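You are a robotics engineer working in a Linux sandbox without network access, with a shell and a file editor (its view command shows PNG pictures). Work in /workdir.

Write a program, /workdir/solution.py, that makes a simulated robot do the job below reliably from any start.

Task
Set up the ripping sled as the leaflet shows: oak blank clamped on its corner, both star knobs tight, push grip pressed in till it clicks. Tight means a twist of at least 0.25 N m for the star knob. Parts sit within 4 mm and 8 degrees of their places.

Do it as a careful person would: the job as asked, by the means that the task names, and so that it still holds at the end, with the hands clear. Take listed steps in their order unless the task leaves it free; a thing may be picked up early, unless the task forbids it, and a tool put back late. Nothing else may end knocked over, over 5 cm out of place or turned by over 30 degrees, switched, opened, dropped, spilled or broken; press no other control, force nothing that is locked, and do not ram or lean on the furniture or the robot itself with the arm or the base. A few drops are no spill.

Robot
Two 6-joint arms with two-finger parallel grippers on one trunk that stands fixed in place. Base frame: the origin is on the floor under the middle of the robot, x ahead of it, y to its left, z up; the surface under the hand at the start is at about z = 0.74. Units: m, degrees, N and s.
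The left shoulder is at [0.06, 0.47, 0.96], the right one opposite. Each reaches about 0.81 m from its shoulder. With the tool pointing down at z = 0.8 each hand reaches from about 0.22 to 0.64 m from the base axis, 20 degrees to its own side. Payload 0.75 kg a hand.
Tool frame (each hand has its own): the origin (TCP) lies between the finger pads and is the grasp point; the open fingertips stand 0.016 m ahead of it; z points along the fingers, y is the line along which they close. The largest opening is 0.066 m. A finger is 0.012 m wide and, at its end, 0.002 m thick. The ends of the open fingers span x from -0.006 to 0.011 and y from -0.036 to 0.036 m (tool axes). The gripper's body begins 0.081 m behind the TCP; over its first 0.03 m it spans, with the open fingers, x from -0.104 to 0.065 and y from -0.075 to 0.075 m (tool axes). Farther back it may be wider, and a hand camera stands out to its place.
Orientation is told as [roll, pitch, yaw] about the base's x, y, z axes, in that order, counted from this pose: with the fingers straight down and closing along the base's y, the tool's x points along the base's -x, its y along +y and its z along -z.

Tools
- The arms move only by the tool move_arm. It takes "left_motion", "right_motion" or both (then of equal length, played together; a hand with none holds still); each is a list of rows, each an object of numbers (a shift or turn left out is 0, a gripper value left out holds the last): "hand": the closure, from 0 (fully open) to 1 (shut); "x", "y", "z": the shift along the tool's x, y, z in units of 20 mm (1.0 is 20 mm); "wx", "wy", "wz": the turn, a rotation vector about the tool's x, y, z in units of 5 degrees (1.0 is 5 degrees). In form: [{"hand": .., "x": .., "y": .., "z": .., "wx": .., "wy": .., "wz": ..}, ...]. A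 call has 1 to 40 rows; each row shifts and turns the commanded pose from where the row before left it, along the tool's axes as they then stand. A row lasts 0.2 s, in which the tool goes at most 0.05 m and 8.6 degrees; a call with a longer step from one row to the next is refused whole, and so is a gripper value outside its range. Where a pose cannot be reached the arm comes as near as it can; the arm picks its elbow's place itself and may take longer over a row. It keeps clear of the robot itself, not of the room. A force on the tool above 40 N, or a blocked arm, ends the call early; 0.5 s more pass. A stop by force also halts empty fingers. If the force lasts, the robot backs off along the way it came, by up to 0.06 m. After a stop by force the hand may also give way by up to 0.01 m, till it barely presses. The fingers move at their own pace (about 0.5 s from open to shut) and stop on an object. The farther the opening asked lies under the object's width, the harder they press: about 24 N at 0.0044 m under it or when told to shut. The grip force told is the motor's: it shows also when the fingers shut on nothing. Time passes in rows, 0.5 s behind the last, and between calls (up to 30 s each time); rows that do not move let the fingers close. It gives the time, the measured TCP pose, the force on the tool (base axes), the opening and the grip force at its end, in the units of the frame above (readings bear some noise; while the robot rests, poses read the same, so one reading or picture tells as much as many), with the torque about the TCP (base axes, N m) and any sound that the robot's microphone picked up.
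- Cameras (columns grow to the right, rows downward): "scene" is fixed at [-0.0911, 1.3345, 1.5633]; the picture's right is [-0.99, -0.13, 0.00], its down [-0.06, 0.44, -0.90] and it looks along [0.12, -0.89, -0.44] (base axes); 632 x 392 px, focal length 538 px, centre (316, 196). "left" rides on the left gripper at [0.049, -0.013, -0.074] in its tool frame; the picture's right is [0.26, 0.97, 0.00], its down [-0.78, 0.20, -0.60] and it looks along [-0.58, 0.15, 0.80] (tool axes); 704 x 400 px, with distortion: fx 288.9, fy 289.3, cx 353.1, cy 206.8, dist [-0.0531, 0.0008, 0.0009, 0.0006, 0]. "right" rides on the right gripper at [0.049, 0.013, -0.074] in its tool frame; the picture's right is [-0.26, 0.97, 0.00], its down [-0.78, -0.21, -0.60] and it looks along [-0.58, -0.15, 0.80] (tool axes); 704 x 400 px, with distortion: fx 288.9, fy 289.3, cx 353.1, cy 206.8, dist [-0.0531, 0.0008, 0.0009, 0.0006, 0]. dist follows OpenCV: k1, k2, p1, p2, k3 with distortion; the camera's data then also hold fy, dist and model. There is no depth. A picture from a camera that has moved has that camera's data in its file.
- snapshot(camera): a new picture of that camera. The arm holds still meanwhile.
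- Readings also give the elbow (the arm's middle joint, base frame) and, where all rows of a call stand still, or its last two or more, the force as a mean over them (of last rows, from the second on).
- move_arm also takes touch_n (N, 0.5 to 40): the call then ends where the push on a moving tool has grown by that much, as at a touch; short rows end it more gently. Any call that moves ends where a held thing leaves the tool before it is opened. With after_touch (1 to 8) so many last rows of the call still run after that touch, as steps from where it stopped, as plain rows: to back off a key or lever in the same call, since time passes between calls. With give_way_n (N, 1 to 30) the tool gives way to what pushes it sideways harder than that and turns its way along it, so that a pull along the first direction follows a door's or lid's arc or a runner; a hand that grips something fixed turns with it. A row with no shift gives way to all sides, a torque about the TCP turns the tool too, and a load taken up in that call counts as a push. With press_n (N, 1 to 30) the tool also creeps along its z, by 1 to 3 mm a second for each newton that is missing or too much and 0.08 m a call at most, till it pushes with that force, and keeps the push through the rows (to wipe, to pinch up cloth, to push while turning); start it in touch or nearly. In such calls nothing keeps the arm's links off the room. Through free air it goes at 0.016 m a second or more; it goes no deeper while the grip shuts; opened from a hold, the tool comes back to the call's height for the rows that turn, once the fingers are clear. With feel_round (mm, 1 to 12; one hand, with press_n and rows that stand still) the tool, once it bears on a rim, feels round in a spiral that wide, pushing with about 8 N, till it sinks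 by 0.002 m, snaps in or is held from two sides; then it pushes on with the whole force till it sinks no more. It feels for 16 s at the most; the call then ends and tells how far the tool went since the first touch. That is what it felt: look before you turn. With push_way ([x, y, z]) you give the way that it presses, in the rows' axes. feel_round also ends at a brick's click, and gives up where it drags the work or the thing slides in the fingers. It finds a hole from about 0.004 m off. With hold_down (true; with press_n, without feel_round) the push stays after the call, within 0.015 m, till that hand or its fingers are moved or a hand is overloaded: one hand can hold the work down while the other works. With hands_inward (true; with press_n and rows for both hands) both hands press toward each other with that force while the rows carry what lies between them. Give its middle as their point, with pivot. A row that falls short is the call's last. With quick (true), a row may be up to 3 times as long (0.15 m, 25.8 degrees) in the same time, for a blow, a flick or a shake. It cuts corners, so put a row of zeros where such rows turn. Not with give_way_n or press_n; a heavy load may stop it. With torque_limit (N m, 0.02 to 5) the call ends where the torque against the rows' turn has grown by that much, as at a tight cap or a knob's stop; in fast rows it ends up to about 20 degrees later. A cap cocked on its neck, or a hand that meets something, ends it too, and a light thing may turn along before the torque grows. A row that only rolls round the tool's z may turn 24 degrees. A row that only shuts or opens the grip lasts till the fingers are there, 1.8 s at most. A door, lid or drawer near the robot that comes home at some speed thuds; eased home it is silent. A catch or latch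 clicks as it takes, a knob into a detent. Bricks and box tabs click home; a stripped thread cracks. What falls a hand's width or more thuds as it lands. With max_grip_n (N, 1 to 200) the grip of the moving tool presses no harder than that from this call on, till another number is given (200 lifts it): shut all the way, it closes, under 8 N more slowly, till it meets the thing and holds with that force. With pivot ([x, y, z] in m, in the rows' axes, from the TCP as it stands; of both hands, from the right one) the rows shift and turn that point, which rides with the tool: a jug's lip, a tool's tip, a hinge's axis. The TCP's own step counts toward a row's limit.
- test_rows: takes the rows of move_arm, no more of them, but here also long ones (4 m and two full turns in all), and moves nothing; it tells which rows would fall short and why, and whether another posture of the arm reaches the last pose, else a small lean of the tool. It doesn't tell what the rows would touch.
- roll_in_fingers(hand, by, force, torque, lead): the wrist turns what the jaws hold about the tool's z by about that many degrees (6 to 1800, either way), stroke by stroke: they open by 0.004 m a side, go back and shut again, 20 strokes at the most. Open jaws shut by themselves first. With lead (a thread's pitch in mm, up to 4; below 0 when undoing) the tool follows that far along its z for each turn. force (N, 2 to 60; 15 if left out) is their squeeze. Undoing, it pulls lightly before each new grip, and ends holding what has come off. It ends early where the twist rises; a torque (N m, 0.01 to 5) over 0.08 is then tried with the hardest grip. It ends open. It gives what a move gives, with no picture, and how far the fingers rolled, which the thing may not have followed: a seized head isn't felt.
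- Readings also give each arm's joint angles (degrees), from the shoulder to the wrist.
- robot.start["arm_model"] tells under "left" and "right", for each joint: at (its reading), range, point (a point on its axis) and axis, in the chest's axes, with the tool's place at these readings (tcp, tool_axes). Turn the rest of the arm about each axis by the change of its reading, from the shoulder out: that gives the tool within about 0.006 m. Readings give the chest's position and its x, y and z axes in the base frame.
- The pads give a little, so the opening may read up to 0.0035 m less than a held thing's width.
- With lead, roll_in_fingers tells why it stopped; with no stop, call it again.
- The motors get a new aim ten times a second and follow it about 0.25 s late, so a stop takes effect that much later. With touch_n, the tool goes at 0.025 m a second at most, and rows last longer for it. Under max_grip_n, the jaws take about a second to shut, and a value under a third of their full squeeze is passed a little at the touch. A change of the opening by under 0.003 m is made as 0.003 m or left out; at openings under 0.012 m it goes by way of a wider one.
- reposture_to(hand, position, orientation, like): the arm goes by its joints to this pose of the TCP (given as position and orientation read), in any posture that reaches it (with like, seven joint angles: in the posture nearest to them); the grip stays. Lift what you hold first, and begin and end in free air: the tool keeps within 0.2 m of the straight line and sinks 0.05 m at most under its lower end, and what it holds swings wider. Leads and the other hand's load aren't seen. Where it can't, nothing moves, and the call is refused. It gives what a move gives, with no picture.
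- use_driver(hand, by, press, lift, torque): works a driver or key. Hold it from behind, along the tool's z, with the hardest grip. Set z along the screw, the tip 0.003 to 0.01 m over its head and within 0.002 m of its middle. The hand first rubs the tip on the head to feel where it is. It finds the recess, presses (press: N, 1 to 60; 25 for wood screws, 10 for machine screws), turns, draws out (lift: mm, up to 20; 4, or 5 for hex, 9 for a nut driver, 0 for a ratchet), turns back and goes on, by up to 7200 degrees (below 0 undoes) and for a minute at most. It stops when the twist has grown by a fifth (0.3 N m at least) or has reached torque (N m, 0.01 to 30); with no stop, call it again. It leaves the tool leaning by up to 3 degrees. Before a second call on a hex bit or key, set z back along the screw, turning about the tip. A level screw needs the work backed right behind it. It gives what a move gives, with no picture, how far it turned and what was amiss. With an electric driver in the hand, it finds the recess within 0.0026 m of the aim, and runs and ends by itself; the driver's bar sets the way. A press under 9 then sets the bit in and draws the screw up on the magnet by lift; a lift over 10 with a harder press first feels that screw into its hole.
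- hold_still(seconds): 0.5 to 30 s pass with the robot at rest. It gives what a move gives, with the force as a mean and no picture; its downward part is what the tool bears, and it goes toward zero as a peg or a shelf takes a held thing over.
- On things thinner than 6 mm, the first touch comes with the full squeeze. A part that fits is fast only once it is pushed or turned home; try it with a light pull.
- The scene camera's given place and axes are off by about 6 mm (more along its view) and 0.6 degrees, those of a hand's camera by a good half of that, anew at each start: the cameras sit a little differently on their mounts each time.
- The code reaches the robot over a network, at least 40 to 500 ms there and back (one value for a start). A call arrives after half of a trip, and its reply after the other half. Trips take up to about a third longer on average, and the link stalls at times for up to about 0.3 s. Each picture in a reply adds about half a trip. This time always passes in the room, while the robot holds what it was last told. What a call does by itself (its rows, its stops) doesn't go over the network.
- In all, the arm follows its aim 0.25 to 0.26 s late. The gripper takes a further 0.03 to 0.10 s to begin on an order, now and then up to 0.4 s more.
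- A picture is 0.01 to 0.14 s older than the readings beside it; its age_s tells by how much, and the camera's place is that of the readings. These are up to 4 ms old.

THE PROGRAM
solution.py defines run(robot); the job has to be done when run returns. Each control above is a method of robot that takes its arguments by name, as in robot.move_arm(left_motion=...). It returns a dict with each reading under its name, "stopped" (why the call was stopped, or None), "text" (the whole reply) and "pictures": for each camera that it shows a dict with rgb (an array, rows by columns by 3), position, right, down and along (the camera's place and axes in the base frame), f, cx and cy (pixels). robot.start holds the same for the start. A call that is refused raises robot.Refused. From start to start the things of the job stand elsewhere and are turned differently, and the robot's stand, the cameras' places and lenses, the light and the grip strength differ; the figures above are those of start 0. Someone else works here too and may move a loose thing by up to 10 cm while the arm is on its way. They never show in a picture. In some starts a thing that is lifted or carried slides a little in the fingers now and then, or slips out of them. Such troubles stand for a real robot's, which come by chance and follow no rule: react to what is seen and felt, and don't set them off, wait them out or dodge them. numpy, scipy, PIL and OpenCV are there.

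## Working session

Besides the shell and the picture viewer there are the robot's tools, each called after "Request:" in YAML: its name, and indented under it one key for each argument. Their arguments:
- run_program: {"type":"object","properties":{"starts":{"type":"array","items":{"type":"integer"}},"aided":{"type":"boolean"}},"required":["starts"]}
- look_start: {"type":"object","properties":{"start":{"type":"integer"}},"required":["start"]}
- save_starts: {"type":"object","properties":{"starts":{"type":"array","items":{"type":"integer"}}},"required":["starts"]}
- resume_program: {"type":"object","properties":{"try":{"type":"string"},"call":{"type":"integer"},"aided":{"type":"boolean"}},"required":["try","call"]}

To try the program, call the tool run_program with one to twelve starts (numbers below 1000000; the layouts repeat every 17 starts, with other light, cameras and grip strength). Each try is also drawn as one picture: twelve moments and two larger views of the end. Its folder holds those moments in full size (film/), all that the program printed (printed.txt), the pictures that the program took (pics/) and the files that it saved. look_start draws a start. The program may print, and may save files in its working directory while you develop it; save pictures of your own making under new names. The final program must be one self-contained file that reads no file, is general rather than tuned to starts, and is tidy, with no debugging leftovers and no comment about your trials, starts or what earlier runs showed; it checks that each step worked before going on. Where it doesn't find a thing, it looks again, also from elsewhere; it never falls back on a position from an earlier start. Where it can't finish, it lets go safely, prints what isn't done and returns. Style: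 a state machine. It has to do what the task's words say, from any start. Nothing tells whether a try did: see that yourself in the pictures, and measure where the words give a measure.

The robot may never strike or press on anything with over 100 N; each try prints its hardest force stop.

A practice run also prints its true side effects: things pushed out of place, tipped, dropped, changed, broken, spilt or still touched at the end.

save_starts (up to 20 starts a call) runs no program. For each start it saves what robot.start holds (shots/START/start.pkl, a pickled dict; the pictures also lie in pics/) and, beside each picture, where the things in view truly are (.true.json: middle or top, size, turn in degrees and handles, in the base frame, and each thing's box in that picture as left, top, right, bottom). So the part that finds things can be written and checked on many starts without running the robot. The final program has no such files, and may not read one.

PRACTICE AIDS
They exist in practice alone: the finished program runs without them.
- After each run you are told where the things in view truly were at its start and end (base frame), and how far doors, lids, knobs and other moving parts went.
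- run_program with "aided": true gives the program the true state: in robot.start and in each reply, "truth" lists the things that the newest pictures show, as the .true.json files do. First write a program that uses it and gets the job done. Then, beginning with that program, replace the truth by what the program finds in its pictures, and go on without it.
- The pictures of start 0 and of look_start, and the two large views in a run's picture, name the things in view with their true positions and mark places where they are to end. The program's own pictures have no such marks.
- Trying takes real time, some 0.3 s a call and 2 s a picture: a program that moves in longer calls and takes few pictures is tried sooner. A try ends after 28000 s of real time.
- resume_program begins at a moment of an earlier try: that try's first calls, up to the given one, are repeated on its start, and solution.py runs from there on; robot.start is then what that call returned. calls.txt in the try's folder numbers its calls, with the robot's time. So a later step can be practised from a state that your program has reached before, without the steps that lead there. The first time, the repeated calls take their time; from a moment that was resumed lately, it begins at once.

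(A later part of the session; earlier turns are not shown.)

```bash
cd /workdir && cat src/f_arm.py src/z_dev.py
```

```text
from e_parts import *


# ---------------------------------------------------------------- the arms

UPPER_ARM = (0.05955, 0.3)
FOREARM = 0.3
HAND = 0.2
CRANK = math.atan2(*UPPER_ARM)
DOWN = np.diag([-1.0, 1.0, -1.0])
JOINTS = [0, 1, 3, 4, 5, 6]
# How far an arm may truly be from its readings: its stand's shift and tilt, its joints' zeros, its camera's seat.
ARM_ERRORS = np.r_[mm(6, 6, 3), np.array([0.4, 0.4, 1.5, 1, 1, 4, 2, 4]) * DEG, mm(0.6, 0.6, 0.6), [0.15 * DEG] * 3]
# The joints' stiffness in N m per radian, and the lag at which each one breaks away from its friction.
STIFFNESS = np.array([67, 230, 223, 37, 63, 7.5])
FRICTION = np.array([0.25, 0.9, 0.4, 0.25, 0.2, 0.35]) * DEG
LOG = dict(calls=[], pics=[], count=0, text=[])  #dev
U6 = np.array([MM, MM, MM, DEG, DEG, DEG])  #dev
np.set_printoptions(precision=1, suppress=True, linewidth=200)  #dev
def say(*words):  #dev
    LOG["text"].append(f"[{LOG['count']}] " + " ".join(f"{w:.2f}" if isinstance(w, float) else str(w) for w in words))  #dev
def shown(tag, *items):  #dev
    LOG["pics"][-1]["tag"] = tag; LOG["pics"][-1]["items"] += [(k.name, p) for k, p in items]  #dev
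def note_call(arm, tag, options):  #dev
    LOG["calls"].append(dict(n=LOG["count"], tag=tag, side=arm.side, aim=arm.aim, q=arm.q, sag=arm.sag(arm.q), pose=arm.pose(), reply={k: v for k, v in arm.link.reply.items() if k not in ("pictures", "text", "truth")}, options=options))  #dev


class Trouble(Exception):
    """A step that didn't work out."""


def spin(axis, angles):
    """Turns about the y (1) or z (2) axis, one matrix for each angle."""
    R = np.zeros(np.shape(angles) + (3, 3))
    a, b = (2, 0) if axis == 1 else (0, 1)
    R[..., axis, axis] = 1
    R[..., a, a] = R[..., b, b] = np.cos(angles)
    R[..., b, a] = np.sin(angles)
    R[..., a, b] = -np.sin(angles)
    return R


class Link:
    """The line to the robot. Each reply tells both arms where they are."""

    def __init__(self, robot):
        self.robot, self.reply, self.heard = robot, robot.start, ""
        self.arms = [Arm(self, side) for side in ("left", "right")]

    def call(self, name, **arguments):
        try:
            self.reply = getattr(self.robot, name)(**arguments)
        except self.robot.Refused as refusal:
            raise Trouble(f"{name} was refused: {refusal}") from refusal
        LOG["count"] += 1; LOG["clock"] = self.reply.get("clock", LOG.get("clock", 0))  #dev
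        self.heard += str(self.reply.get("heard") or "")
        if self.reply.get("heard"): say("   HEARD", self.reply["heard"])  #dev
        for arm in self.arms:
            arm.note(self.reply)
        return self.reply


class Arm:
    """One arm: where it reads, where it was told to be, and how far its readings are from the truth."""

    def __init__(self, link, side):
        self.link, self.side, self.readings = link, side, {}
        start, model = link.reply, link.reply["arm_model"][side]
        self.sign = math.copysign(1, model["axis"][0][2])
        self.shoulder = np.array(start["chest position"]) + model["point"][1]
        self.limits = np.radians(np.array(model["range"])[JOINTS])
        self.errors = np.zeros(len(ARM_ERRORS))
        self.note(start)
        picture = start["pictures"][side]
        axes = Rotation.from_matrix(np.array([picture["right"], picture["down"], picture["along"]]).T).as_matrix()
        self.seat = inv(self.chain(self.q)) @ frame(axes, picture["position"])
        self.aim, self.hand = self.q.copy(), 0.0

    def note(self, reply):
        self.readings.update({key.split("_", 1)[1]: value for key, value in reply.items() if key.startswith(self.side + "_")})
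        turn = Rotation.from_euler("xyz", self.readings["orientation"], degrees=True).as_matrix() @ DOWN
        self.q = self.solve(frame(turn, self.readings["position"]))[0]
        self.width = float(self.readings["width"])
        if reply.get("stopped"):
            self.aim = self.q.copy()

    def chain(self, q):
        """The tool's pose at these joint angles, as the robot reckons it."""
        q = np.asarray(q)
        upper = spin(2, self.sign * q[..., 0]) @ spin(1, q[..., 1])
        fore = upper @ spin(1, q[..., 2])
        tool = fore @ spin(2, self.sign * q[..., 3]) @ spin(1, q[..., 4]) @ spin(2, self.sign * q[..., 5])
        T = np.zeros(q.shape[:-1] + (4, 4))
        T[..., :3, :3], T[..., 3, 3] = tool, 1
        T[..., :3, 3] = self.shoulder + upper @ [UPPER_ARM[0], 0, UPPER_ARM[1]] + FOREARM * fore[..., 2] + HAND * tool[..., 2]
        return T

    def solve(self, T):
        """The joint angles for a pose as the robot reckons it, and the reach to spare in metres."""
        wrist = T[..., :3, 3] - HAND * T[..., :3, 2] - self.shoulder
        out, far, upper = np.hypot(wrist[..., 0], wrist[..., 1]), np.linalg.norm(wrist, axis=-1), math.hypot(*UPPER_ARM)
        bend = np.arccos(np.clip((far ** 2 - upper ** 2 - FOREARM ** 2) / (2 * upper * FOREARM), -1, 1))
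        lift = np.arctan2(out, wrist[..., 2]) - np.arctan2(FOREARM * np.sin(bend), upper + FOREARM * np.cos(bend)) - CRANK
        swing = np.arctan2(wrist[..., 1], wrist[..., 0])
        M = np.swapaxes(spin(2, swing) @ spin(1, lift + bend + CRANK), -1, -2) @ T[..., :3, :3]
        q = [self.sign * swing, lift, bend + CRANK, self.sign * np.arctan2(M[..., 1, 2], M[..., 0, 2]),
             np.arccos(np.clip(M[..., 2, 2], -1, 1)), self.sign * np.arctan2(M[..., 2, 1], -M[..., 2, 0])]
        return np.stack(q, -1), upper + FOREARM - far

    def stand(self, errors):
        return shift(*self.shoulder) @ nudge(np.r_[errors[:5], 0]) @ shift(*-self.shoulder)

    def pose(self, q=None, errors=None):
        """The tool's true pose."""
        errors = self.errors if errors is None else errors
        return self.stand(errors) @ self.chain((self.q if q is None else q) + errors[5:11])

    def camera(self, q=None, errors=None):
        errors = self.errors if errors is None else errors
        return self.pose(q, errors) @ self.seat @ nudge(errors[11:])

    def joints(self, T):
        """The readings at which the tool truly has this pose, and the reach to spare."""
        q, spare = self.solve(inv(self.stand(self.errors)) @ T)
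        return q - self.errors[5:11], spare

    def room(self, q):
        """How far these joint angles keep from their limits and from the wrist's dead point."""
        left = np.minimum(q - self.limits[:, 0], self.limits[:, 1] - q + np.radians([0, 1.3, 0, 0, 0, 0]))
        return np.minimum((left * [1, 7, 1, 1, 1, 1]).min(-1), q[..., 4])

    def sag(self, q):
        """How far the soft joints hang beyond their aim under the arm's weight."""
        hand = math.sin(q[1] + q[2] + q[4])
        return np.array([0, 1.1 + 0.5 * hand, 0.4, 0, 0.5 * hand - 0.1, 0]) * DEG

    def sync(self):
        """Sets the commanded pose anew, so that the arm stays where it is and pushes on nothing."""
        aim = self.q - self.sag(self.q)
        T = self.chain(aim)
        angles = Rotation.from_matrix(T[:3, :3] @ DOWN).as_euler("xyz", degrees=True)
        try:
            if not self.link.call("reposture_to", hand=self.side, position=T[:3, 3].tolist(), orientation=angles.tolist(),
                                  like=np.insert(np.degrees(aim), 2, 0).tolist())["stopped"]:
                self.aim = aim
        except Trouble:
            say("   SYNC REFUSED")  #dev
            self.play(self.route([aim], 0.01))
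        note_call(self, "sync", {})  #dev

    def play(self, aims, hand=None, **options):
        """Sends one row for each set of joint angles. Only a call with options may be stopped; it tells if it was."""
        self.hand = self.hand if hand is None else float(np.clip(hand, 0, 1))
        for first in range(0, len(aims), 40):
            chunk = list(aims[first:first + 40])
            poses = self.chain(np.array([self.aim] + chunk))
            steps = [gap(a, b) / [0.02, 0.02, 0.02, 5 * DEG, 5 * DEG, 5 * DEG] for a, b in zip(poses, poses[1:])]
            rows = [dict(zip(("x", "y", "z", "wx", "wy", "wz"), step.tolist()), hand=self.hand) for step in steps]
            stopped = self.link.call("move_arm", **{self.side + "_motion": rows}, **options)["stopped"]
            if not stopped:
                self.aim = np.array(chunk[-1])
            note_call(self, __import__("sys")._getframe(1).f_code.co_name, options)  #dev
            if stopped and not options:
                raise Trouble(stopped)
            if stopped:
                return True
            if not options and np.abs(self.slack()).max() > 7 * DEG or "leant on" in self.link.reply["text"]:
                raise Trouble(f"the {self.side} arm is kept from its way")
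        return False

    def route(self, corners, pace):
        """Joint angles through the corners from the present aim, at so many metres a row at most, eased at both ends."""
        corners = np.array([self.aim] + list(corners))
        fine = np.vstack([corners[:1]] + [np.linspace(a, b, 25)[1:] for a, b in zip(corners, corners[1:])])
        poses = self.chain(fine)
        moved = np.linalg.norm(np.diff(poses[:, :3, 3], axis=0), axis=1)
        turned = np.linalg.norm(np.diff(poses[:, :3, :3], axis=0), axis=(1, 2)) / math.sqrt(2)
        turned = np.maximum(turned, 0.7 * np.abs(np.diff(fine, axis=0)).max(1))
        rows = np.r_[0, np.cumsum(np.maximum(moved / pace, turned / min(7.5 * DEG, pace / 0.08)) + 1e-9)]
        count = math.ceil(rows[-1] + 0.5) + 1
        speeds = np.minimum(np.minimum(np.arange(count) + 0.5, count - np.arange(count) - 0.5) / 1.5, 1)
        while rows[-1] > speeds.sum():
            speeds = np.insert(speeds, len(speeds) // 2, 1)
        at = np.cumsum(speeds) / speeds.sum() * rows[-1]
        return list(np.stack([np.interp(at, rows, joint) for joint in fine.T], 1))

    def slack(self):
        """How far each joint's aim is ahead of it, apart from its sag."""
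        return self.aim - self.q + self.sag(self.q)

    def take_up(self, slack, step):
        """The slack at which the joints follow this step at once."""
        way = np.sign(step)
        return slack + way * np.maximum(0.8 * FRICTION - way * slack, 0) * np.minimum(np.abs(step) / (0.2 * DEG), 1)

    def load(self, force, point, q):
        """The lag that lets each joint bear its share of a push straight down at a point of the tool."""
        return self.jacobian(point, q)[:, 2] * -force / STIFFNESS

    def move(self, *corners, pace=0.035):
        """Goes through these joint readings, allowing for sag and friction."""
        aims = [q - self.sag(q) + self.take_up(0, q - last) for last, q in zip((self.q,) + corners, corners)]
        self.play(self.route(aims, pace))

    def follow(self, poses, pace, force=0, **options):
        """Goes through poses that lie close together, each joint taking up its friction as it sets off."""
        q, aims, most = self.q, [], FRICTION + 0.4 * DEG
        slack = np.clip(self.slack() - self.load(force, PAD, q), -most, most)
        for goal in self.joints(np.array(poses))[0]:
            if np.abs(goal - q).max() > 0.6:
                raise Trouble("the wrist would swing round")
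            slack = self.take_up(slack, goal - q)
            aims += [end - self.sag(end) + slack + self.load(force, PAD, end) for end in (q, goal)]
            q = goal
        return self.play(self.route(aims, pace), **options)

    def glide(self, goal, pace=0.012, **options):
        """Goes to a pose in a straight line."""
        start = self.pose()
        way = gap(start, goal)
        count = int(max(norm(way[:3]) / 0.015, norm(way[3:]) / 0.1)) + 1
        return self.follow([start @ nudge(way * (k + 1) / count) for k in range(count)], pace, **options)

    def step(self, change):
        """Moves the joints by a little; those that aren't to move keep their slack."""
        slack = self.take_up(np.clip(self.slack(), -2.5 * FRICTION, 2.5 * FRICTION), change)
        self.play(self.route([self.q - self.sag(self.q) + slack + change], 0.02))

    def settle(self, goal, point, across, height, tries=7, short=0.0):
        """Edges a point of the tool toward where it is at the goal, to within so much.

        With short, it stays so far above the goal, on the line along which the shoulder alone would lower it.
        """
        down = self.jacobian(point, self.q)[1] if short else UP

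        def miss(q):
            pose = self.pose(q)
            left = apply(goal, point) - apply(pose, point)
            return np.r_[left[:2] - down[:2] / down[2] * left[2], left[2] + short, rotvec(goal[:3, :3] @ pose[:3, :3].T)]

        weights = 1 / np.r_[mm(0.3, 0.3, 0.3 * height / across), np.radians([0.8, 0.8, 0.5])]
        for _ in range(tries):
            left = miss(self.q)
            if norm(left[:2]) < across and abs(left[2]) < height and norm(left[3:]) < 1.5 * DEG:
                break
            rate = np.array([left - miss(self.q + 1e-4 * joint) for joint in np.eye(6)]).T / 1e-4
            freedom = np.radians([0.25, 0.1 if abs(left[2]) < 5 * MM else 1, 0.4, 1.5, 1.5, 2])
            self.step(np.linalg.lstsq(np.vstack([rate * weights[:, None], np.diag(1 / freedom)]),
                                      np.r_[left * weights, np.zeros(6)], rcond=None)[0].clip(-2 * DEG, 2 * DEG))
        say("   settled", miss(self.q) / U6, _)  #dev

    def drop(self, metres):
        """Lowers the hand by the shoulder alone."""
        self.step(np.eye(6)[1] * metres / -self.jacobian(PAD, self.q)[1, 2])

    def is_held(self, point):
        """Whether something keeps a point of the tool from swinging aside."""
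        middle, places = self.q - self.sag(self.q), []
        for swing in np.radians([1.4, -1.4, 0]):
            self.play(self.route([middle + np.eye(6)[0] * swing], 0.008))
            places.append(apply(self.pose(), point))
        say("   tug", (places[0] - places[2]) / MM, (places[1] - places[2]) / MM)  #dev
        return norm(places[0] - places[1]) < 2.5 * MM

    def jacobian(self, point, q):
        """For each joint, how a point of the tool shifts as it moves."""
        moved = self.pose(q + 1e-5 * np.eye(7, 6)) @ np.r_[point, 1]
        return (moved[:6, :3] - moved[6, :3]) / 1e-5

    def bear(self, force, point):
        """Leans straight down with a point of the tool."""
        friction = 0.8 * FRICTION * np.tanh(self.jacobian(point, self.q)[:, 2] / -0.05)
        aim = self.q - self.sag(self.q) + self.load(force, point, self.q) + friction
        self.play(self.route([aim], 0.008) + [aim])

    def feel(self, force, radius):
        """Presses straight down and feels round for a hole, within so many millimetres."""
        self.play([self.aim] * 3, press_n=force, push_way=(-self.pose()[2, :3]).tolist(), feel_round=radius)
        say("   felt:", str(self.link.reply["stopped"])[:110])  #dev
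        self.sync()

    def grip(self, width):
        self.play([self.aim] * 3, hand=1 - width / OPEN)


class Sight:
    """A picture together with the readings at which it was taken."""

    def __init__(self, arm, picture):
        self.arm, self.q, self.width = arm, arm.q.copy(), arm.width
        self.view = View(picture)

    def mask(self):
        self.view.free, self.view.fields = free_pixels(self.view, self.arm.seat, self.width), {}
        return self

    def unmask(self):
        self.view.free, self.view.fields = np.ones_like(self.view.free), {}
        return self

    @property
    def camera(self):
        return self.arm.camera(self.q)


class Gauge:
    """A Kalman filter over both arms' errors and the sled's pose, fed with sightings of the sled."""

    SCATTER = spread(0.25, 0.25, 0.25, 0.06, 0.06, 0.06)

    def __init__(self, arms, sled):
        self.arms, self.origin = list(arms), sled
        self.first = np.diag(np.r_[ARM_ERRORS, ARM_ERRORS, mm(50, 50, 10), 0.1 * DEG, 0.1 * DEG, 15 * DEG] ** 2)
        self.cov = self.first.copy()
        self.set(np.zeros(len(self.cov)))

    def set(self, state):
        self.state = state
        self.sled = self.origin @ nudge(state[-6:])
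        for arm in self.arms:
            arm.errors = state[self.part(arm)]

    def pose(self):
        return self.sled

    def part(self, arm):
        first = self.arms.index(arm) * len(ARM_ERRORS)
        return slice(first, first + len(ARM_ERRORS))

    def predict(self, arm, q):
        """The sled's pose in the camera's frame, and how it changes with the state."""
        def seen(state):
            return inv(arm.camera(q, state[self.part(arm)])) @ self.origin @ nudge(state[-6:])

        pose, size = seen(self.state), len(self.state)
        rate = np.zeros((6, size))
        for k in [*range(size)[self.part(arm)], *range(size - 6, size)]:
            rate[:, k] = gap(pose, seen(self.state + 1e-5 * np.eye(size)[k])) / 1e-5
        return pose, rate

    def doubt(self, sight):
        rate = self.predict(sight.arm, sight.q)[1]
        return rate @ self.cov @ rate.T + self.SCATTER

    def learn(self, sightings, afresh=False):
        """Takes in (arm, readings, sled's pose in the camera's frame, information on it) for some pictures."""
        before = np.zeros(len(self.state)) if afresh else self.state
        for _ in range(4 if afresh else 1):
            info = np.linalg.inv(self.first if afresh else self.cov)
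            pull = info @ (before - self.state)
            for arm, q, seen, told in sightings:
                pose, rate = self.predict(arm, q)
                weight = told @ np.linalg.inv(np.eye(6) + self.SCATTER @ told)
                info, pull = info + rate.T @ weight @ rate, pull + rate.T @ weight @ gap(pose, seen)
            self.set(self.state + np.linalg.solve(info, pull))
        self.cov = np.linalg.inv(info)

    def anchor(self):
        """From now on all places are told in the frame in which the sled is where it now seems to be."""
        self.cov = self.cov - self.cov[:, -6:] @ np.linalg.solve(self.cov[-6:, -6:] + 1e-10 * np.eye(6), self.cov[-6:])

    def move(self, pose):
        """The sled has been moved to this pose on the table."""
        self.set(np.r_[self.state[:-6], self.state[-6:] + gap(self.sled, pose) * [1, 1, 0, 0, 0, 1]])
        self.loosen(5 * MM, 2 * DEG)

    def loosen(self, metres, angle):
        """Allows for the sled having been moved on the table."""
        self.cov[-6:, -6:] += np.diag([metres ** 2, metres ** 2, 0, 0, 0, angle ** 2])
import pickle, io, time, traceback, os  #dev
ALL = {kind.name: kind for kind in KINDS + [SLED]}  #dev
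RESUME = None  #dev
class Saver(pickle.Pickler):  #dev
    def persistent_id(self, o):  #dev
        if isinstance(o, Kind): return o.name  #dev
        if isinstance(o, (Space, Trouble, Sight)): return "none"  #dev
        if isinstance(o, dict) and "pictures" in o: return "reply"  #dev
        if o is LOG["robot"]: return "robot"  #dev
        if o is LOG.get("clutter") or o is LOG.get("bare"): return "clutter" if o is LOG["clutter"] else "bare"  #dev
class Loader(pickle.Unpickler):  #dev
    def persistent_load(self, name): return ALL.get(name) or LOG.get(name)  #dev
    def find_class(self, module, name): return globals()[name] if name in globals() and name[0].isupper() else super().find_class(module, name)  #dev
def flat(o):  #dev
    return type(o).__name__, o.__dict__  #dev
def rebuild(name):  #dev
    return globals()[name].__new__(globals()[name])  #dev
def keep(job, state):  #dev
    import sys, types  #dev
    module = sys.modules.setdefault(Job.__module__, types.ModuleType(Job.__module__)); module.__dict__.update({k: v for k, v in globals().items() if isinstance(v, type)})  #dev
    LOG["clutter"], LOG["bare"] = job.rig.clutter, job.rig.bare  #dev
    f = io.BytesIO(); Saver(f).dump(job); LOG.setdefault("keeps", {})[LOG["count"]] = (state.__name__, f.getvalue())  #dev
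def tell_plan(plan):  #dev
    tilt = lambda T: round(math.degrees(math.acos(min(1, -T[2, 2]))))  #dev
    say("PLAN", plan.thing.kind.name, plan.thing.middle / MM, plan.hold.arm.side, "tilt", tilt(plan.thing.pose @ plan.hold.grasp), ">" if plan.seat else "~", tilt(plan.target @ plan.hold.grasp), "pad", apply(plan.hold.grasp, PAD) / MM, "cost", float(plan.cost), "to", plan.target[:3, 3] / MM)  #dev
def debug(robot):  #dev
    LOG["robot"], LOG["reply"] = robot, robot.start; t0 = time.process_time()  #dev
    if not RESUME:  #dev
        job = Job(robot); state = job.survey  #dev
    else:  #dev
        old = pickle.load(open(f"/workdir/runs/{RESUME[0]}/log.pkl", "rb")); LOG.update(clutter=old["clutter"], bare=old["bare"], count=RESUME[1])  #dev
        name, data = old["keeps"][RESUME[1]]; job = Loader(io.BytesIO(data)).load(); job.rig.remap(); state = getattr(job, RESUME[2] if len(RESUME) > 2 else name)  #dev
    try:  #dev
        job.run(state)  #dev
    except Exception:  #dev
        say("CRASH", traceback.format_exc())  #dev
    finally:  #dev
        say("END cpu", round(time.process_time() - t0), "t", round(LOG.get("clock", 0)))  #dev
        del LOG["robot"], LOG["reply"]; pickle.dump(LOG, open("log.pkl", "wb")); open("log.txt", "w").write("\n".join(LOG["text"]) + "\n")  #dev
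        print("\n".join(line[:150] for line in LOG["text"] if any(w in line for w in ("TROUBLE", "END", "NOT IN", "REFUSED", "SLID", "TWIST")) ) + "".join(line[-700:] for line in LOG["text"] if "CRASH" in line))  #dev
```

```bash
cd /workdir && cat src/e_parts.py src/c_view.py; cat off.py
```

```text
from d_hand import *


# ---------------------------------------------------------------- the kit, in millimetres

def mm(*values):
    return np.array(values, float) * MM


def box_shape(size_x, size_y, height, x=0.0, cavities=(), spacing=1.5):
    shape = Shape(spacing * MM)
    outline = rectangle(*mm(size_x, size_y, x))
    shape.cage(outline, 0, height * MM)
    shape.solid(prism_planes(outline, 0, height * MM), cavities)
    return shape


def sled_shape():
    """The origin is the middle of the plate's top; the holes for posts and grip are on its +x side."""
    shape, cavities = Shape(3 * MM), []
    plate = rectangle(*mm(129, 300))
    shape.loop(plate, 0)
    shape.circle(*mm(6.05, 0, 38, 0))
    for side in (-1, 1):
        for size_x, size_y, y, depth in ((49.3, 37.3, 70, 8), (31.2, 17.2, 129, 14)):
            pocket = rectangle(*mm(size_x, size_y, -32, side * y))
            shape.loop(pocket, 0)
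            shape.loop(pocket, -depth * MM)
            cavities.append(prism_planes(pocket, -depth * MM, 0.01))
        stud = mm(10, side * 70)
        shape.circle(*mm(6.25, 0, 44, side * 70))
        shape.lathe([mm(3.95, 40), mm(3.95, 74)], *stud)
        shape.circle(*mm(3.1, 76), *stud)
        shape.solid(prism_planes(polygon(3.95 * MM, *stud), 0, 75.5 * MM))
    shape.solid(prism_planes(plate, -18 * MM, 0), cavities)
    return shape


def vee_shape():
    shape = Shape(1.5 * MM)
    profile = mm((-24, 0), (24, 0), (24, 29.8), (14, 29.8), (0, 15.8), (-14, 29.8), (-24, 29.8))
    for (x, z), (x0, z0) in zip(profile, np.roll(profile, 1, 0)):
        shape.line((x, -18 * MM, z), (x, 18 * MM, z))
        for y in mm(-18, 18):
            shape.line((x, y, z), (x0, y, z0))
    groove = np.array([[1, 0, -1, -15.8 * MM], [-1, 0, -1, -15.8 * MM]]) / math.sqrt(2)
    shape.solid(prism_planes(rectangle(*mm(48, 36)), 0, 29.8 * MM), [groove])
    return shape


def post_shape():
    shape = Shape(1.2 * MM)
    shape.rod(*mm(5.7, 0, 13))
    shape.rod(*mm(11, 13, 62))
    shape.lathe(mm((3.95, 62), (3.95, 73)))
    shape.circle(*mm(3.95, 62))
    shape.circle(*mm(2.55, 74.8))
    shape.solid(prism_planes(polygon(3.95 * MM), *mm(62, 74)))
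    return shape


def grip_shape():
    shape = Shape(1.2 * MM)
    profile = mm((12.2, 12.8), (11.4, 19), (9.4, 24), (9.3, 37), (10.8, 44), (14.3, 50), (16.6, 55), (17.4, 60),
                 (17.2, 65), (16.4, 69), (14.5, 72), (9.6, 75.3), (4, 77.3))
    shape.rod(*mm(5.95, 0, 12.8))
    shape.circle(*profile[0])
    shape.lathe(profile)
    for radius, z0, z1 in ((11.6, 12.8, 18), (9, 18, 74), (13.8, 50, 71.5), (16.2, 55, 68.5)):
        shape.solid(prism_planes(polygon(radius * MM), *mm(z0, z1)))
    return shape


def bar_shape():
    """The origin lies under the stud's hole; the hole for the heel post's pin is on its +x side."""
    shape = box_shape(100.3, 23.8, 15.9, -4)
    for x in (0, 34):
        shape.circle(*mm(4.95, 15.9, x))
    return shape


def washer_shape():
    shape = Shape(1.0 * MM)
    shape.circle(*mm(12.1, 2))
    shape.circle(*mm(4.5, 2))
    shape.solid(prism_planes(polygon(11.8 * MM), 0, 1.8 * MM))
    return shape


def knob_shape():
    """A lobe points along x."""
    shape = Shape(1.2 * MM)
    angle = np.arange(96) * 2 * math.pi / 96
    for mean, z in ((16.75, 23), (18.3, 12.8)):
        radius = mean + 1.57 * np.cos(6 * angle)
        rim = np.c_[radius * np.cos(angle), radius * np.sin(angle), np.full(96, z)] * MM
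        shape.add(rim, unit(np.roll(rim, -1, 0) - np.roll(rim, 1, 0)))
    shape.circle(*mm(6.4, 23))
    shape.circle(*mm(4.4, 23))
    shape.rod(*mm(9.7, 0, 12.8))
    shape.solid(prism_planes(polygon(19 * MM, sides=6), *mm(13.3, 22.8)))
    return shape


def blank_shape():
    """The origin is the blank's middle; it is long along y."""
    shape = Shape(2.5 * MM)
    outline = rectangle(*mm(29.2, 238.3))
    shape.cage(outline, *mm(-14.6, 14.6))
    shape.solid(prism_planes(outline, *mm(-14.6, 14.6)))
    return shape


def rack_shape():
    shape = box_shape(176, 36, 18, spacing=2.5)
    for x in (-65, 65):
        shape.circle(*mm(6.5, 18, x))
    return shape


def rail_shape():
    """The holder of the washers: a flat foot with a ridge along it."""
    shape = box_shape(90, 40, 4, spacing=2)
    ridge = rectangle(*mm(90, 8))
    shape.loop(ridge, 12 * MM)
    shape.solid(prism_planes(ridge, 0, 12 * MM))
    return shape


def rest(height, about_x=0, about_y=0):
    return frame(rot_y(about_y * DEG) @ rot_x(about_x * DEG), (0, 0, height * MM))


class Kind:
    """One kind of thing.

    tint: its log red and log blue against green, beside the table's; rests: the ways it can lie, the usual one
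    first; turns: how many turns about its z leave it the same; flips: the same for turns about its x or y;
    pinches: where the fingers may take it: the point between the pads, their axis, the width there, a demerit;
    leans: it may well lie askew; rim: the fingers can take it all round, though it doesn't look the same.
    """

    def __init__(self, name, shape, tint, rests, turns, flips=(1, 1), pinches=(), count=1, leans=False, rim=False):
        self.name, self.shape, self.tint, self.rests, self.turns = name, shape, tint, rests, turns
        self.pinches, self.count, self.leans, self.round = pinches, count, leans, turns > 12
        self.cloud = shape.cloud()
        self.middle = np.round((self.cloud.min(0) + self.cloud.max(0)) / 2, 5)
        self.radius = float(np.linalg.norm(self.cloud - self.middle, axis=1).max())
        self.alike = np.array([shift(*self.middle) @ frame(rot_z(a) @ rot_y(b) @ rot_x(c)) @ shift(*-self.middle)
                               for a in circle(turns) for b in circle(flips[1]) for c in circle(flips[0])])
        self.as_good = np.array([frame(rot_z(a)) for a in circle(24)]) if rim else self.alike

    def lying(self, pose):
        """The number of the rest that this pose comes nearest to."""
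        return int(np.argmax([((way @ self.alike)[:, 2, :3] @ pose[2, :3]).max() for way in self.rests]))


SLED = Kind("sled", sled_shape(), (0.12, -0.27), [rest(21)], 1)
RACK = Kind("rack", rack_shape(), (0.16, -0.26), [rest(0)], 2)
RAIL = Kind("washer rail", rail_shape(), (0.17, -0.28), [rest(0)], 2)
VEE = Kind("vee block", vee_shape(), (0.28, -0.21), [rest(0), rest(24, 0, 90), rest(18, 90), rest(29.8, 180)], 2,
           count=2, pinches=[((0, 0, 15), "y", 36, 0), ((15, 0, 19), "y", 36, 2), ((0, 0, 17), "x", 48, 0.3)])
STOP = Kind("end stop", box_shape(29.4, 15.4, 51.7), (0.74, -0.23), [rest(0), rest(7.7, 90), rest(14.7, 0, 90)], 2, (2, 1),
            count=2, pinches=[((0, 0, z), axis, width, (z - 26) / 20) for z in (26, 35, 44) for axis, width in (("y", 16), ("x", 30))])
GRIP = Kind("push grip", grip_shape(), (0.28, -0.2), [rest(10.1, 0, 83)], 24,
            leans=True, pinches=[((0, 0, 21), "y", 21.6, 0), ((0, 0, 29), "y", 18.8, 0), ((0, 0, 61), "y", 34.8, 1)])
POST = Kind("heel post", post_shape(), (0.23, -0.33), [rest(0), rest(11, 0, 90)], 24,
            count=2, pinches=[((0, 0, z), "y", 22, (z - 28) / 20) for z in (28, 40, 52)])
BLANK = Kind("blank", blank_shape(), (0.21, -0.38), [rest(15)], 2, (1, 4),
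             pinches=[((0, y, 0), "x", 30, y / 12) for y in (0, 22)])
BAR = Kind("clamp bar", bar_shape(), (0.7, -0.07), [rest(0), rest(54.2, 0, -90), rest(11.9, 90)], 1, (2, 1),
           count=2, pinches=[((x, 0, 8.5), "y", 24, abs(x) / 25) for x in (0, 17, -22)] + [((-20, 0, 8), "z", 16, 2)])
WASHER = Kind("washer", washer_shape(), None, [rest(0), rest(5, 0, 38)], 24,
              count=2, leans=True, pinches=[((0, 0, z), "y", 24, (z - 2.5) ** 2 / 2.5) for z in (1.5, 3, 5.2, 6.2, 7.2)])
KNOB = Kind("star knob", knob_shape(), (0, 0), [rest(0), rest(8.4, 0, 60), rest(19, 0, 90), rest(23, 180)], 6,
            count=2, rim=True, pinches=[((0, 0, 18), "y", 38.5, 0), ((0, 0, 15.5), "y", 38.5, 3)])
KINDS = [RACK, RAIL, BLANK, BAR, VEE, STOP, POST, GRIP, KNOB, WASHER]
from b_shape import *


# ---------------------------------------------------------------- pictures

class View:
    """One picture of a hand camera, with its lens and the pixels that the fingers leave free."""

    BINS = 8

    def __init__(self, picture):
        self.focal = np.array([picture["f"], picture.get("fy", picture["f"])], float)
        self.centre = np.array([picture["cx"], picture["cy"]], float)
        self.dist = np.array(picture.get("dist", np.zeros(5)), float)
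        self.rgb = np.asarray(picture["rgb"], np.uint8)
        self.free = np.ones(self.rgb.shape[:2], np.uint8)
        self.fields, self.colours = {}, None

    @functools.lru_cache(8)
    def image(self):
        return cv2.GaussianBlur(self.rgb.astype(np.float32), (0, 0), 0.6)

    def pixels(self, points):
        z = np.maximum(points[..., 2], 1e-4)
        x, y = points[..., 0] / z, points[..., 1] / z
        r2 = np.minimum(x * x + y * y, 4.0)
        k1, k2, p1, p2, k3 = self.dist
        gain = 1 + r2 * (k1 + r2 * (k2 + r2 * k3))
        bent = [x * gain + 2 * p1 * x * y + p2 * (r2 + 2 * x * x), y * gain + p1 * (r2 + 2 * y * y) + 2 * p2 * x * y]
        return np.stack(bent, -1) * self.focal + self.centre

    def rays(self, pixels):
        K = np.array([[self.focal[0], 0, self.centre[0]], [0, self.focal[1], self.centre[1]], [0, 0, 1]])
        flat = cv2.undistortPointsIter(np.asarray(pixels, float).reshape(-1, 1, 2), K, self.dist, None, None,
                                       (3, 30, 1e-9))[:, 0]
        return np.c_[flat, np.ones(len(flat))]

    def cell(self, pixels):
        """Rows and columns of the pixels, and whether they lie in the free part of the picture."""
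        height, width = self.free.shape
        col, row = np.rint(np.clip(pixels[..., 0], 0, width - 1)), np.rint(np.clip(pixels[..., 1], 0, height - 1))
        col, row = col.astype(int), row.astype(int)
        return row, col, (col > 1) & (col < width - 2) & (row > 1) & (row < height - 2) & (self.free[row, col] > 0)

    def shows(self, pixels):
        return self.cell(pixels)[2]

    def edges(self):
        """How clear an edge each pixel lies on, and the direction of its normal."""
        smooth = cv2.GaussianBlur(self.image(), (0, 0), 0.8)
        level = 0.03 * smooth.mean(2) + 2
        gx, gy = cv2.Sobel(smooth, -1, 1, 0, scale=1 / 8), cv2.Sobel(smooth, -1, 0, 1, scale=1 / 8)
        xx, xy, yy = (gx * gx).mean(2), (gx * gy).mean(2), (gy * gy).mean(2)
        power = (xx + yy) / level ** 2
        return power / (power + 1) * cv2.erode(self.free, np.ones((3, 3), np.uint8)), 0.5 * np.arctan2(2 * xy, xx - yy)

    def field(self, blur):
        """For each direction of the normal, how near every other pixel lies to a clear edge."""
        if blur not in self.fields:
            clear, angle = self.edges()
            disc = cv2.getStructuringElement(cv2.MORPH_ELLIPSE, (2 * (blur // 2) + 1,) * 2)
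            layers = (np.float32(clear * np.cos(angle - k * math.pi / self.BINS) ** 12) for k in range(self.BINS))
            self.fields[blur] = np.uint8([255 * cv2.GaussianBlur(cv2.dilate(layer, disc), (0, 0), blur / 3)[::2, ::2]
                                          for layer in layers])
        return self.fields[blur]

    def colour(self):
        """Log red and log blue against green, less the grey table's, and log brightness less that around."""
        if self.colours is None:
            logs = np.log(cv2.GaussianBlur(self.image(), (0, 0), 1.0) + 8)
            tint, level = logs[..., ::2] - logs[..., 1:2], logs.mean(2)
            grey = tint[(self.free > 0) & (level > 4.2) & (np.abs(tint[..., 0]) < 0.16)
                        & (tint[..., 1] - tint[..., 0] > -0.2)]
            white = np.median(grey, axis=0) if len(grey) > 2000 else 0.02
            around = cv2.medianBlur(np.uint8(np.where(self.free > 0, level, 4.8) * 40), 91) / 40
            self.colours = np.dstack([tint - white, level - around]).astype(np.float16)
        return self.colours.astype(np.float32)


def scan(view, shape, pose, motions, blur, most=160):
    """Scores the shape at pose @ motion for many small motions at once."""
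    points, tangents = shape.outlines(inv(pose)[:3, 3])
    every = max(1, len(points) // most)
    points, tangents = points[::every], tangents[::every]
    poses = pose @ np.asarray(motions)
    turn = poses[:, :3, :3].transpose(0, 2, 1)
    seen = points @ turn + poses[:, None, :3, 3]
    at = view.pixels(seen)
    along = view.pixels(seen + 1e-4 * tangents @ turn) - at
    bins = np.rint(np.arctan2(along[..., 0], -along[..., 1]) * view.BINS / math.pi).astype(int) % view.BINS
    row, col, shown = view.cell(at)
    shown &= seen[..., 2] > 0.02
    return (view.field(blur)[bins, row // 2, col // 2] * shown).sum(1) / (255 * (shown.sum(1) + 0.1 * len(points) + 1e-9))


def peaks(scores, motions, count, apart):
    """The best motions that differ from each other by more than so many metres."""
    marks = np.asarray(motions)[:, :3] @ np.array([[0.03, 0, 0, 1], [0, 0.03, 0, 1]]).T
    scores, best = np.array(scores), []
    while len(best) < count and scores.max() > 0:
        k = int(scores.argmax())
        best.append(motions[k])
        scores[np.abs(marks - marks[k]).max((1, 2)) < apart] = 0
    return best


def probe(view, shape, pose, reach, others):
    """Looks across the shape's outlines for edges: their offsets, their clearness, and how a motion shifts them."""
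    points, tangents = shape.outlines(inv(pose)[:3, 3])
    seen = apply(pose, points)
    at = view.pixels(seen)
    ok = view.shows(at) & (seen[:, 2] > 0.02)
    for other, other_pose in others:
        back = inv(other_pose)
        ok[ok] = ~other.hides(apply(back, seen[ok]), back[:3, 3])
    if not ok.any():
        return np.zeros((0, 6)), np.zeros((0, 1)), np.zeros((0, 1))
    points, tangents, seen, at = points[ok], tangents[ok], seen[ok], at[ok]
    along = unit(view.pixels(seen + 1e-4 * tangents @ pose[:3, :3].T) - at)
    across = np.c_[along[:, 1], -along[:, 0]]
    rate = np.stack([((view.pixels(seen + 1e-5 * pose[:3, k]) - at) * across).sum(1) / 1e-5 for k in range(3)], 1)
    step = 0.5 if reach < 5 else 1.0
    offsets = np.arange(-reach - 1.0, reach + 1.01, step)
    line = at[:, None] + offsets[None, :, None] * across[:, None]
    profile = sum(cv2.remap(view.image(), (line + side * along[:, None]).astype(np.float32), None, cv2.INTER_CUBIC,
                            borderMode=cv2.BORDER_REPLICATE) for side in (-1, 0, 1)) / 3
    slope = np.linalg.norm(profile[:, 2:] - profile[:, :-2], axis=2) / (2 * step * math.sqrt(3))
    slope *= view.shows(line[:, 1:-1])
    before, here, after = slope[:, :-2], slope[:, 1:-1], slope[:, 2:]
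    peak = (here > before) & (here >= after) & (before > 0) & (after > 0)
    found = offsets[2:-2] + peak * step * 0.5 * (before - after) / np.minimum(before - 2 * here + after, -1e-6)
    power = (peak * here / (0.03 * profile[:, 2:-2].mean(2) + 2)) ** 2
    return np.c_[rate, np.cross(points, rate)], found, power / (1 + power)


class Match:
    """A shape laid over the edges of one picture or more: its pose, what they tell of it, and how well it fits."""

    def __init__(self, pose, info, score, count):
        self.pose, self.info, self.score, self.count = pose, info, score, count

    @property
    def merit(self):
        return self.score * self.count / (self.count + 15)

    @property
    def evidence(self):
        """How many more of its points lie on edges than would by chance."""
        return self.count * (self.score - 0.35)


def fit(sights, shape, prior, cov, widths=(4, 2, 1.2, 0.8), start=None):
    """Fits the shape's pose to sights, each a view, its camera's pose and the (shape, pose) pairs in the way."""
    pose = prior if start is None else start
    stiffness = np.linalg.inv(cov)
    for width in widths:
        probes = []
        for view, camera, others in sights:
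            back = inv(camera)
            probes.append(probe(view, shape, back @ pose, max(3, round(2.5 * width)),
                                [(other, back @ where) for other, where in others]))
        probes = [p for p in probes if len(p[0])]
        if not probes:
            return Match(prior, np.zeros((6, 6)), 0.0, 0)
        rate, found, clear = (np.vstack(part) for part in zip(*probes))
        step, pull = np.zeros(6), stiffness @ gap(pose, prior)
        for _ in range(5):
            weights = clear * np.exp(-0.5 * ((found - (rate @ step)[:, None]) / width) ** 2)
            total = weights.sum(1)
            trust = total / (total + 0.3) / (3 * width ** 2)
            info = rate.T @ (rate * trust[:, None])
            step = np.linalg.solve(info + stiffness, rate.T @ (trust * (weights * found).sum(1) / (total + 1e-9)) + pull)
        pose = pose @ nudge(step)
    return Match(pose, info, float(weights.max(1).mean()), len(rate))
"""offline helpers: load_job(run, call) -> job, log ; sights_of(job, log, a, b)"""
import sys,pickle,time,io,resource
sys.path.insert(0,'/workdir/src')
from l_job import *
import l_job
from mont import mont
ALL={k.name:k for k in KINDS+[SLED]}
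rss=lambda:resource.getrusage(resource.RUSAGE_SELF).ru_maxrss//1024
tl=lambda T:round(math.degrees(math.acos(min(1,-T[2,2]))))
def load_log(run): return pickle.load(open(f'/workdir/runs/{run}/log.pkl','rb'))
def load_job(log,call):
    class L(pickle.Unpickler):
        def persistent_load(s,name): return ALL.get(name) or log.get(name)
        def find_class(s,module,name): return getattr(l_job,name) if hasattr(l_job,name) and name[0].isupper() else super().find_class(module,name)
    name,data=log['keeps'][call]; job=L(io.BytesIO(data)).load(); job.rig.remap(); return job
def sight_of(job,d):
    arm=job.rig.arms[d['side']=='right']; s=Sight.__new__(Sight); s.arm,s.q,s.width=arm,d['q'],d['w']
    s.view=View(dict(d['meta'],rgb=cv2.imdecode(d['jpg'],1)[...,::-1])); return s.mask()
def flush():
    print('\n'.join(LOG['text'])); LOG['text'].clear()
```

```bash
cd /workdir && ls runs | tail -40 && grep -h -c "" runs/02[0-2]*/log.txt; grep -H "TROUBLE\|SLID" runs/019*/log.txt runs/02[0-2]*/log.txt | cut -c1-210
```

```text
013_start3
013_start4
013_start5
013_start6
013_start7
013_start8
013_start9
014_start16
014_start2
014_start7
015_start0
015_start17
015_start34
016_start7
017_start7
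018_start7
019_start2
019_start7
019_start9
020_start2
020_start7
020_start9
021_start102
021_start103
021_start105
021_start106
021_start107
021_start108
021_start109
021_start110
021_start111
021_start112
021_start113
021_start114
022_start127
022_start131
022_start132
022_start133
022_start134
022_start135
618
716
751
1217
682
399
949
878
773
861
849
1778
867
runs/020_start2/log.txt:[63] TROUBLE the vee block isn't where it was
runs/020_start7/log.txt:[126] TROUBLE the vee block isn't where it was
runs/020_start7/log.txt:[175] TROUBLE move_arm was refused: row 1 steps farther than a row can; nothing moved
runs/020_start7/log.txt:[263] TROUBLE the spot on the table isn't free
runs/020_start7/log.txt:[474] TROUBLE the blank isn't where it was
runs/020_start7/log.txt:[524] TROUBLE the blank isn't in its seat
runs/020_start7/log.txt:[560] TROUBLE the blank isn't in its seat
runs/020_start7/log.txt:[612] TROUBLE the blank isn't in its seat
runs/020_start7/log.txt:[657] TROUBLE the blank isn't in its seat
runs/020_start7/log.txt:[698] TROUBLE the blank isn't in its seat
runs/020_start7/log.txt:[756] TROUBLE the blank isn't in its seat
runs/020_start7/log.txt:[800] TROUBLE the blank isn't in its seat
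runs/020_start7/log.txt:[844] TROUBLE the blank isn't where it was
runs/020_start7/log.txt:[892] TROUBLE the blank isn't in its seat
runs/020_start7/log.txt:[930] TROUBLE the blank isn't in its seat
runs/020_start9/log.txt:[371] TROUBLE the blank isn't in its seat
runs/020_start9/log.txt:[446] TROUBLE the blank isn't where it was
runs/020_start9/log.txt:[497] TROUBLE the blank isn't in its seat
runs/020_start9/log.txt:[540] TROUBLE the blank isn't in its seat
runs/020_start9/log.txt:[923] TROUBLE the star knob isn't to be seen on its stud
runs/020_start9/log.txt:[932] TROUBLE the star knob isn't to be seen on its stud
runs/020_start9/log.txt:[942] TROUBLE the star knob isn't to be seen on its stud
runs/020_start9/log.txt:[951] TROUBLE the star knob isn't to be seen on its stud
runs/020_start9/log.txt:[955] TROUBLE the star knob isn't to be seen on its stud
runs/020_start9/log.txt:[964] TROUBLE the star knob isn't to be seen on its stud
runs/020_start9/log.txt:[974] TROUBLE the star knob isn't to be seen on its stud
runs/020_start9/log.txt:[984] TROUBLE the star knob isn't to be seen on its stud
runs/020_start9/log.txt:[994] TROUBLE the star knob isn't to be seen on its stud
runs/020_start9/log.txt:[1004] TROUBLE the star knob isn't to be seen on its stud
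runs/020_start9/log.txt:[1014] TROUBLE the star knob isn't to be seen on its stud
runs/021_start105/log.txt:[215] TROUBLE the end stop isn't in its seat
runs/021_start105/log.txt:[278] TROUBLE the fingers missed the push grip
runs/021_start105/log.txt:[458] TROUBLE the clamp bar isn't where it was
runs/021_start105/log.txt:[953] TROUBLE the star knob isn't where it was
runs/021_start105/log.txt:[1002] TROUBLE a star knob isn't to be found
runs/021_start105/log.txt:[1185] TROUBLE the star knob doesn't go in
runs/021_start105/log.txt:[1380] TROUBLE the star knob doesn't go in
runs/021_start105/log.txt:[1573] TROUBLE the star knob doesn't go in
runs/021_start105/log.txt:[1750] TROUBLE the star knob isn't where it was
runs/021_start105/log.txt:[1763] TROUBLE the star knob isn't where it was
runs/021_start105/log.txt:[1797] TROUBLE the star knob isn't where it was
runs/021_start105/log.txt:[1828] TROUBLE the star knob isn't where it was
runs/021_start105/log.txt:[1877] TROUBLE a star knob isn't to be found
runs/021_start105/log.txt:[1879] TROUBLE the star knob isn't where it was
runs/021_start106/log.txt:[67] TROUBLE the star knob isn't where it was
runs/021_start106/log.txt:[373]    SLID blank 0.87 187 [ 3.1  0.4 -2.6  1.6 -0.5 -0.1] [0.75, 0.87, 0.8, 0.76]
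runs/021_start106/log.txt:[831] TROUBLE the star knob isn't where it was
runs/021_start106/log.txt:[841] TROUBLE the star knob isn't where it was
runs/021_start106/log.txt:[850] TROUBLE the star knob isn't where it was
runs/021_start106/log.txt:[859] TROUBLE the star knob isn't where it was
runs/021_start106/log.txt:[868] TROUBLE the star knob isn't where it was
runs/021_start106/log.txt:[877] TROUBLE the star knob isn't where it was
runs/021_start106/log.txt:[886] TROUBLE the star knob isn't where it was
runs/021_start106/log.txt:[895] TROUBLE the star knob isn't where it was
runs/021_start106/log.txt:[904] TROUBLE the star knob isn't where it was
runs/021_start106/log.txt:[913] TROUBLE the star knob isn't where it was
runs/021_start106/log.txt:[922] TROUBLE the star knob isn't where it was
runs/021_start110/log.txt:[450] TROUBLE the clamp bar isn't where it was
runs/021_start110/log.txt:[459] TROUBLE the clamp bar isn't where it was
runs/021_start110/log.txt:[468] TROUBLE the clamp bar isn't where it was
runs/021_start110/log.txt:[477] TROUBLE the clamp bar isn't where it was
runs/021_start110/log.txt:[486] TROUBLE the clamp bar isn't where it was
runs/021_start110/log.txt:[495] TROUBLE the clamp bar isn't where it was
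runs/021_start110/log.txt:[504] TROUBLE the clamp bar isn't where it was
runs/021_start110/log.txt:[513] TROUBLE the clamp bar isn't where it was
runs/021_start110/log.txt:[522] TROUBLE the clamp bar isn't where it was
runs/021_start110/log.txt:[531] TROUBLE the clamp bar isn't where it was
runs/021_start110/log.txt:[540] TROUBLE the clamp bar isn't where it was
runs/022_start127/log.txt:[102] TROUBLE the vee block isn't in its seat
runs/022_start127/log.txt:[494] TROUBLE the clamp bar isn't where it was
runs/022_start127/log.txt:[517]    SLID clamp bar 0.79 113 [11.6 -0.1  7.2 -1.1 -4.4  0.9] [0.54, 0.79, 0.72, 0.73]
runs/022_start127/log.txt:[915] TROUBLE a star knob isn't to be found
runs/022_start127/log.txt:[933] TROUBLE the star knob isn't where it was
runs/022_start127/log.txt:[982] TROUBLE the star knob isn't where it was
runs/022_start131/log.txt:[418] TROUBLE the clamp bar isn't where it was
runs/022_start131/log.txt:[441]    SLID clamp bar 0.82 204 [ 5.6  0.3  5.7  2.1 -0.   0.7] [0.61, 0.69, 0.82, 0.69]
runs/022_start131/log.txt:[514] TROUBLE the fingers missed the washer
runs/022_start132/log.txt:[72]    SLID clamp bar 0.81 163 [ 6.7 -0.1  6.4  0.   3.2  1.4] [0.59, 0.8, 0.81, 0.8]
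runs/022_start132/log.txt:[149] TROUBLE the fingers missed the vee block
runs/022_start132/log.txt:[154] TROUBLE the vee block isn't where it was
runs/022_start132/log.txt:[301] TROUBLE the fingers missed the push grip
runs/022_start132/log.txt:[450]    SLID heel post 0.63 193 [16.  -0.9  8.7  0.6  5.9  0.4] [0.14, 0.63, 0.6, 0.4]
runs/022_start132/log.txt:[487] TROUBLE the heel post isn't where it was
runs/022_start132/log.txt:[669]    SLID clamp bar 0.78 238 [-0.6  0.3  2.1  0.1  1.7 -0.4] [0.62, 0.62, 0.65, 0.78]
runs/022_start133/log.txt:[70] TROUBLE stopped in row 7 (left hand): the held thing left the tool; the commanded pose is now the measured one
runs/022_start133/log.txt:[123] TROUBLE the spot on the table isn't free
runs/022_start134/log.txt:[73] TROUBLE stopped in row 6 (left hand): the held thing left the tool; the commanded pose is now the measured one
runs/022_start134/log.txt:[112] TROUBLE the vee block isn't where it was
runs/022_start134/log.txt:[341]    SLID vee block 0.65 151 [-1.9 -0.1  7.9 -0.1 -0.9 -0.3] [0.46, 0.65, 0.63, 0.65]
runs/022_start134/log.txt:[1115] TROUBLE the vee block isn't where it was
runs/022_start134/log.txt:[1157]    SLID vee block 0.87 69 [ 4.3 -0.3 -1.   1.5 11.   2. ] [0.66, 0.83, 0.87, 0.61]
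runs/022_start134/log.txt:[1542] TROUBLE stopped in row 11 (right hand): the held thing left the tool; the commanded pose is now the measured one
runs/022_start134/log.txt:[1551] TROUBLE the washer isn't where it was
runs/022_start134/log.txt:[2325] TROUBLE the washer isn't where it was
runs/022_start134/log.txt:[2469] TROUBLE stopped in row 6 (left hand): the held thing left the tool; the commanded pose is now the measured one
runs/022_start134/log.txt:[2482] TROUBLE the washer isn't where it was
runs/022_start134/log.txt:[2495] TROUBLE the washer isn't where it was
runs/022_start134/log.txt:[2545] TROUBLE a washer isn't to be found
runs/022_start134/log.txt:[2595] TROUBLE a washer isn't to be found
runs/022_start134/log.txt:[2613] TROUBLE the washer isn't where it was
runs/022_start134/log.txt:[2662] TROUBLE a washer isn't to be found
runs/022_start134/log.txt:[2712] TROUBLE a washer isn't to be found
runs/022_start135/log.txt:[489] TROUBLE the clamp bar isn't where it wasgrep: runs/019*/log.txt: No such file or directory
```

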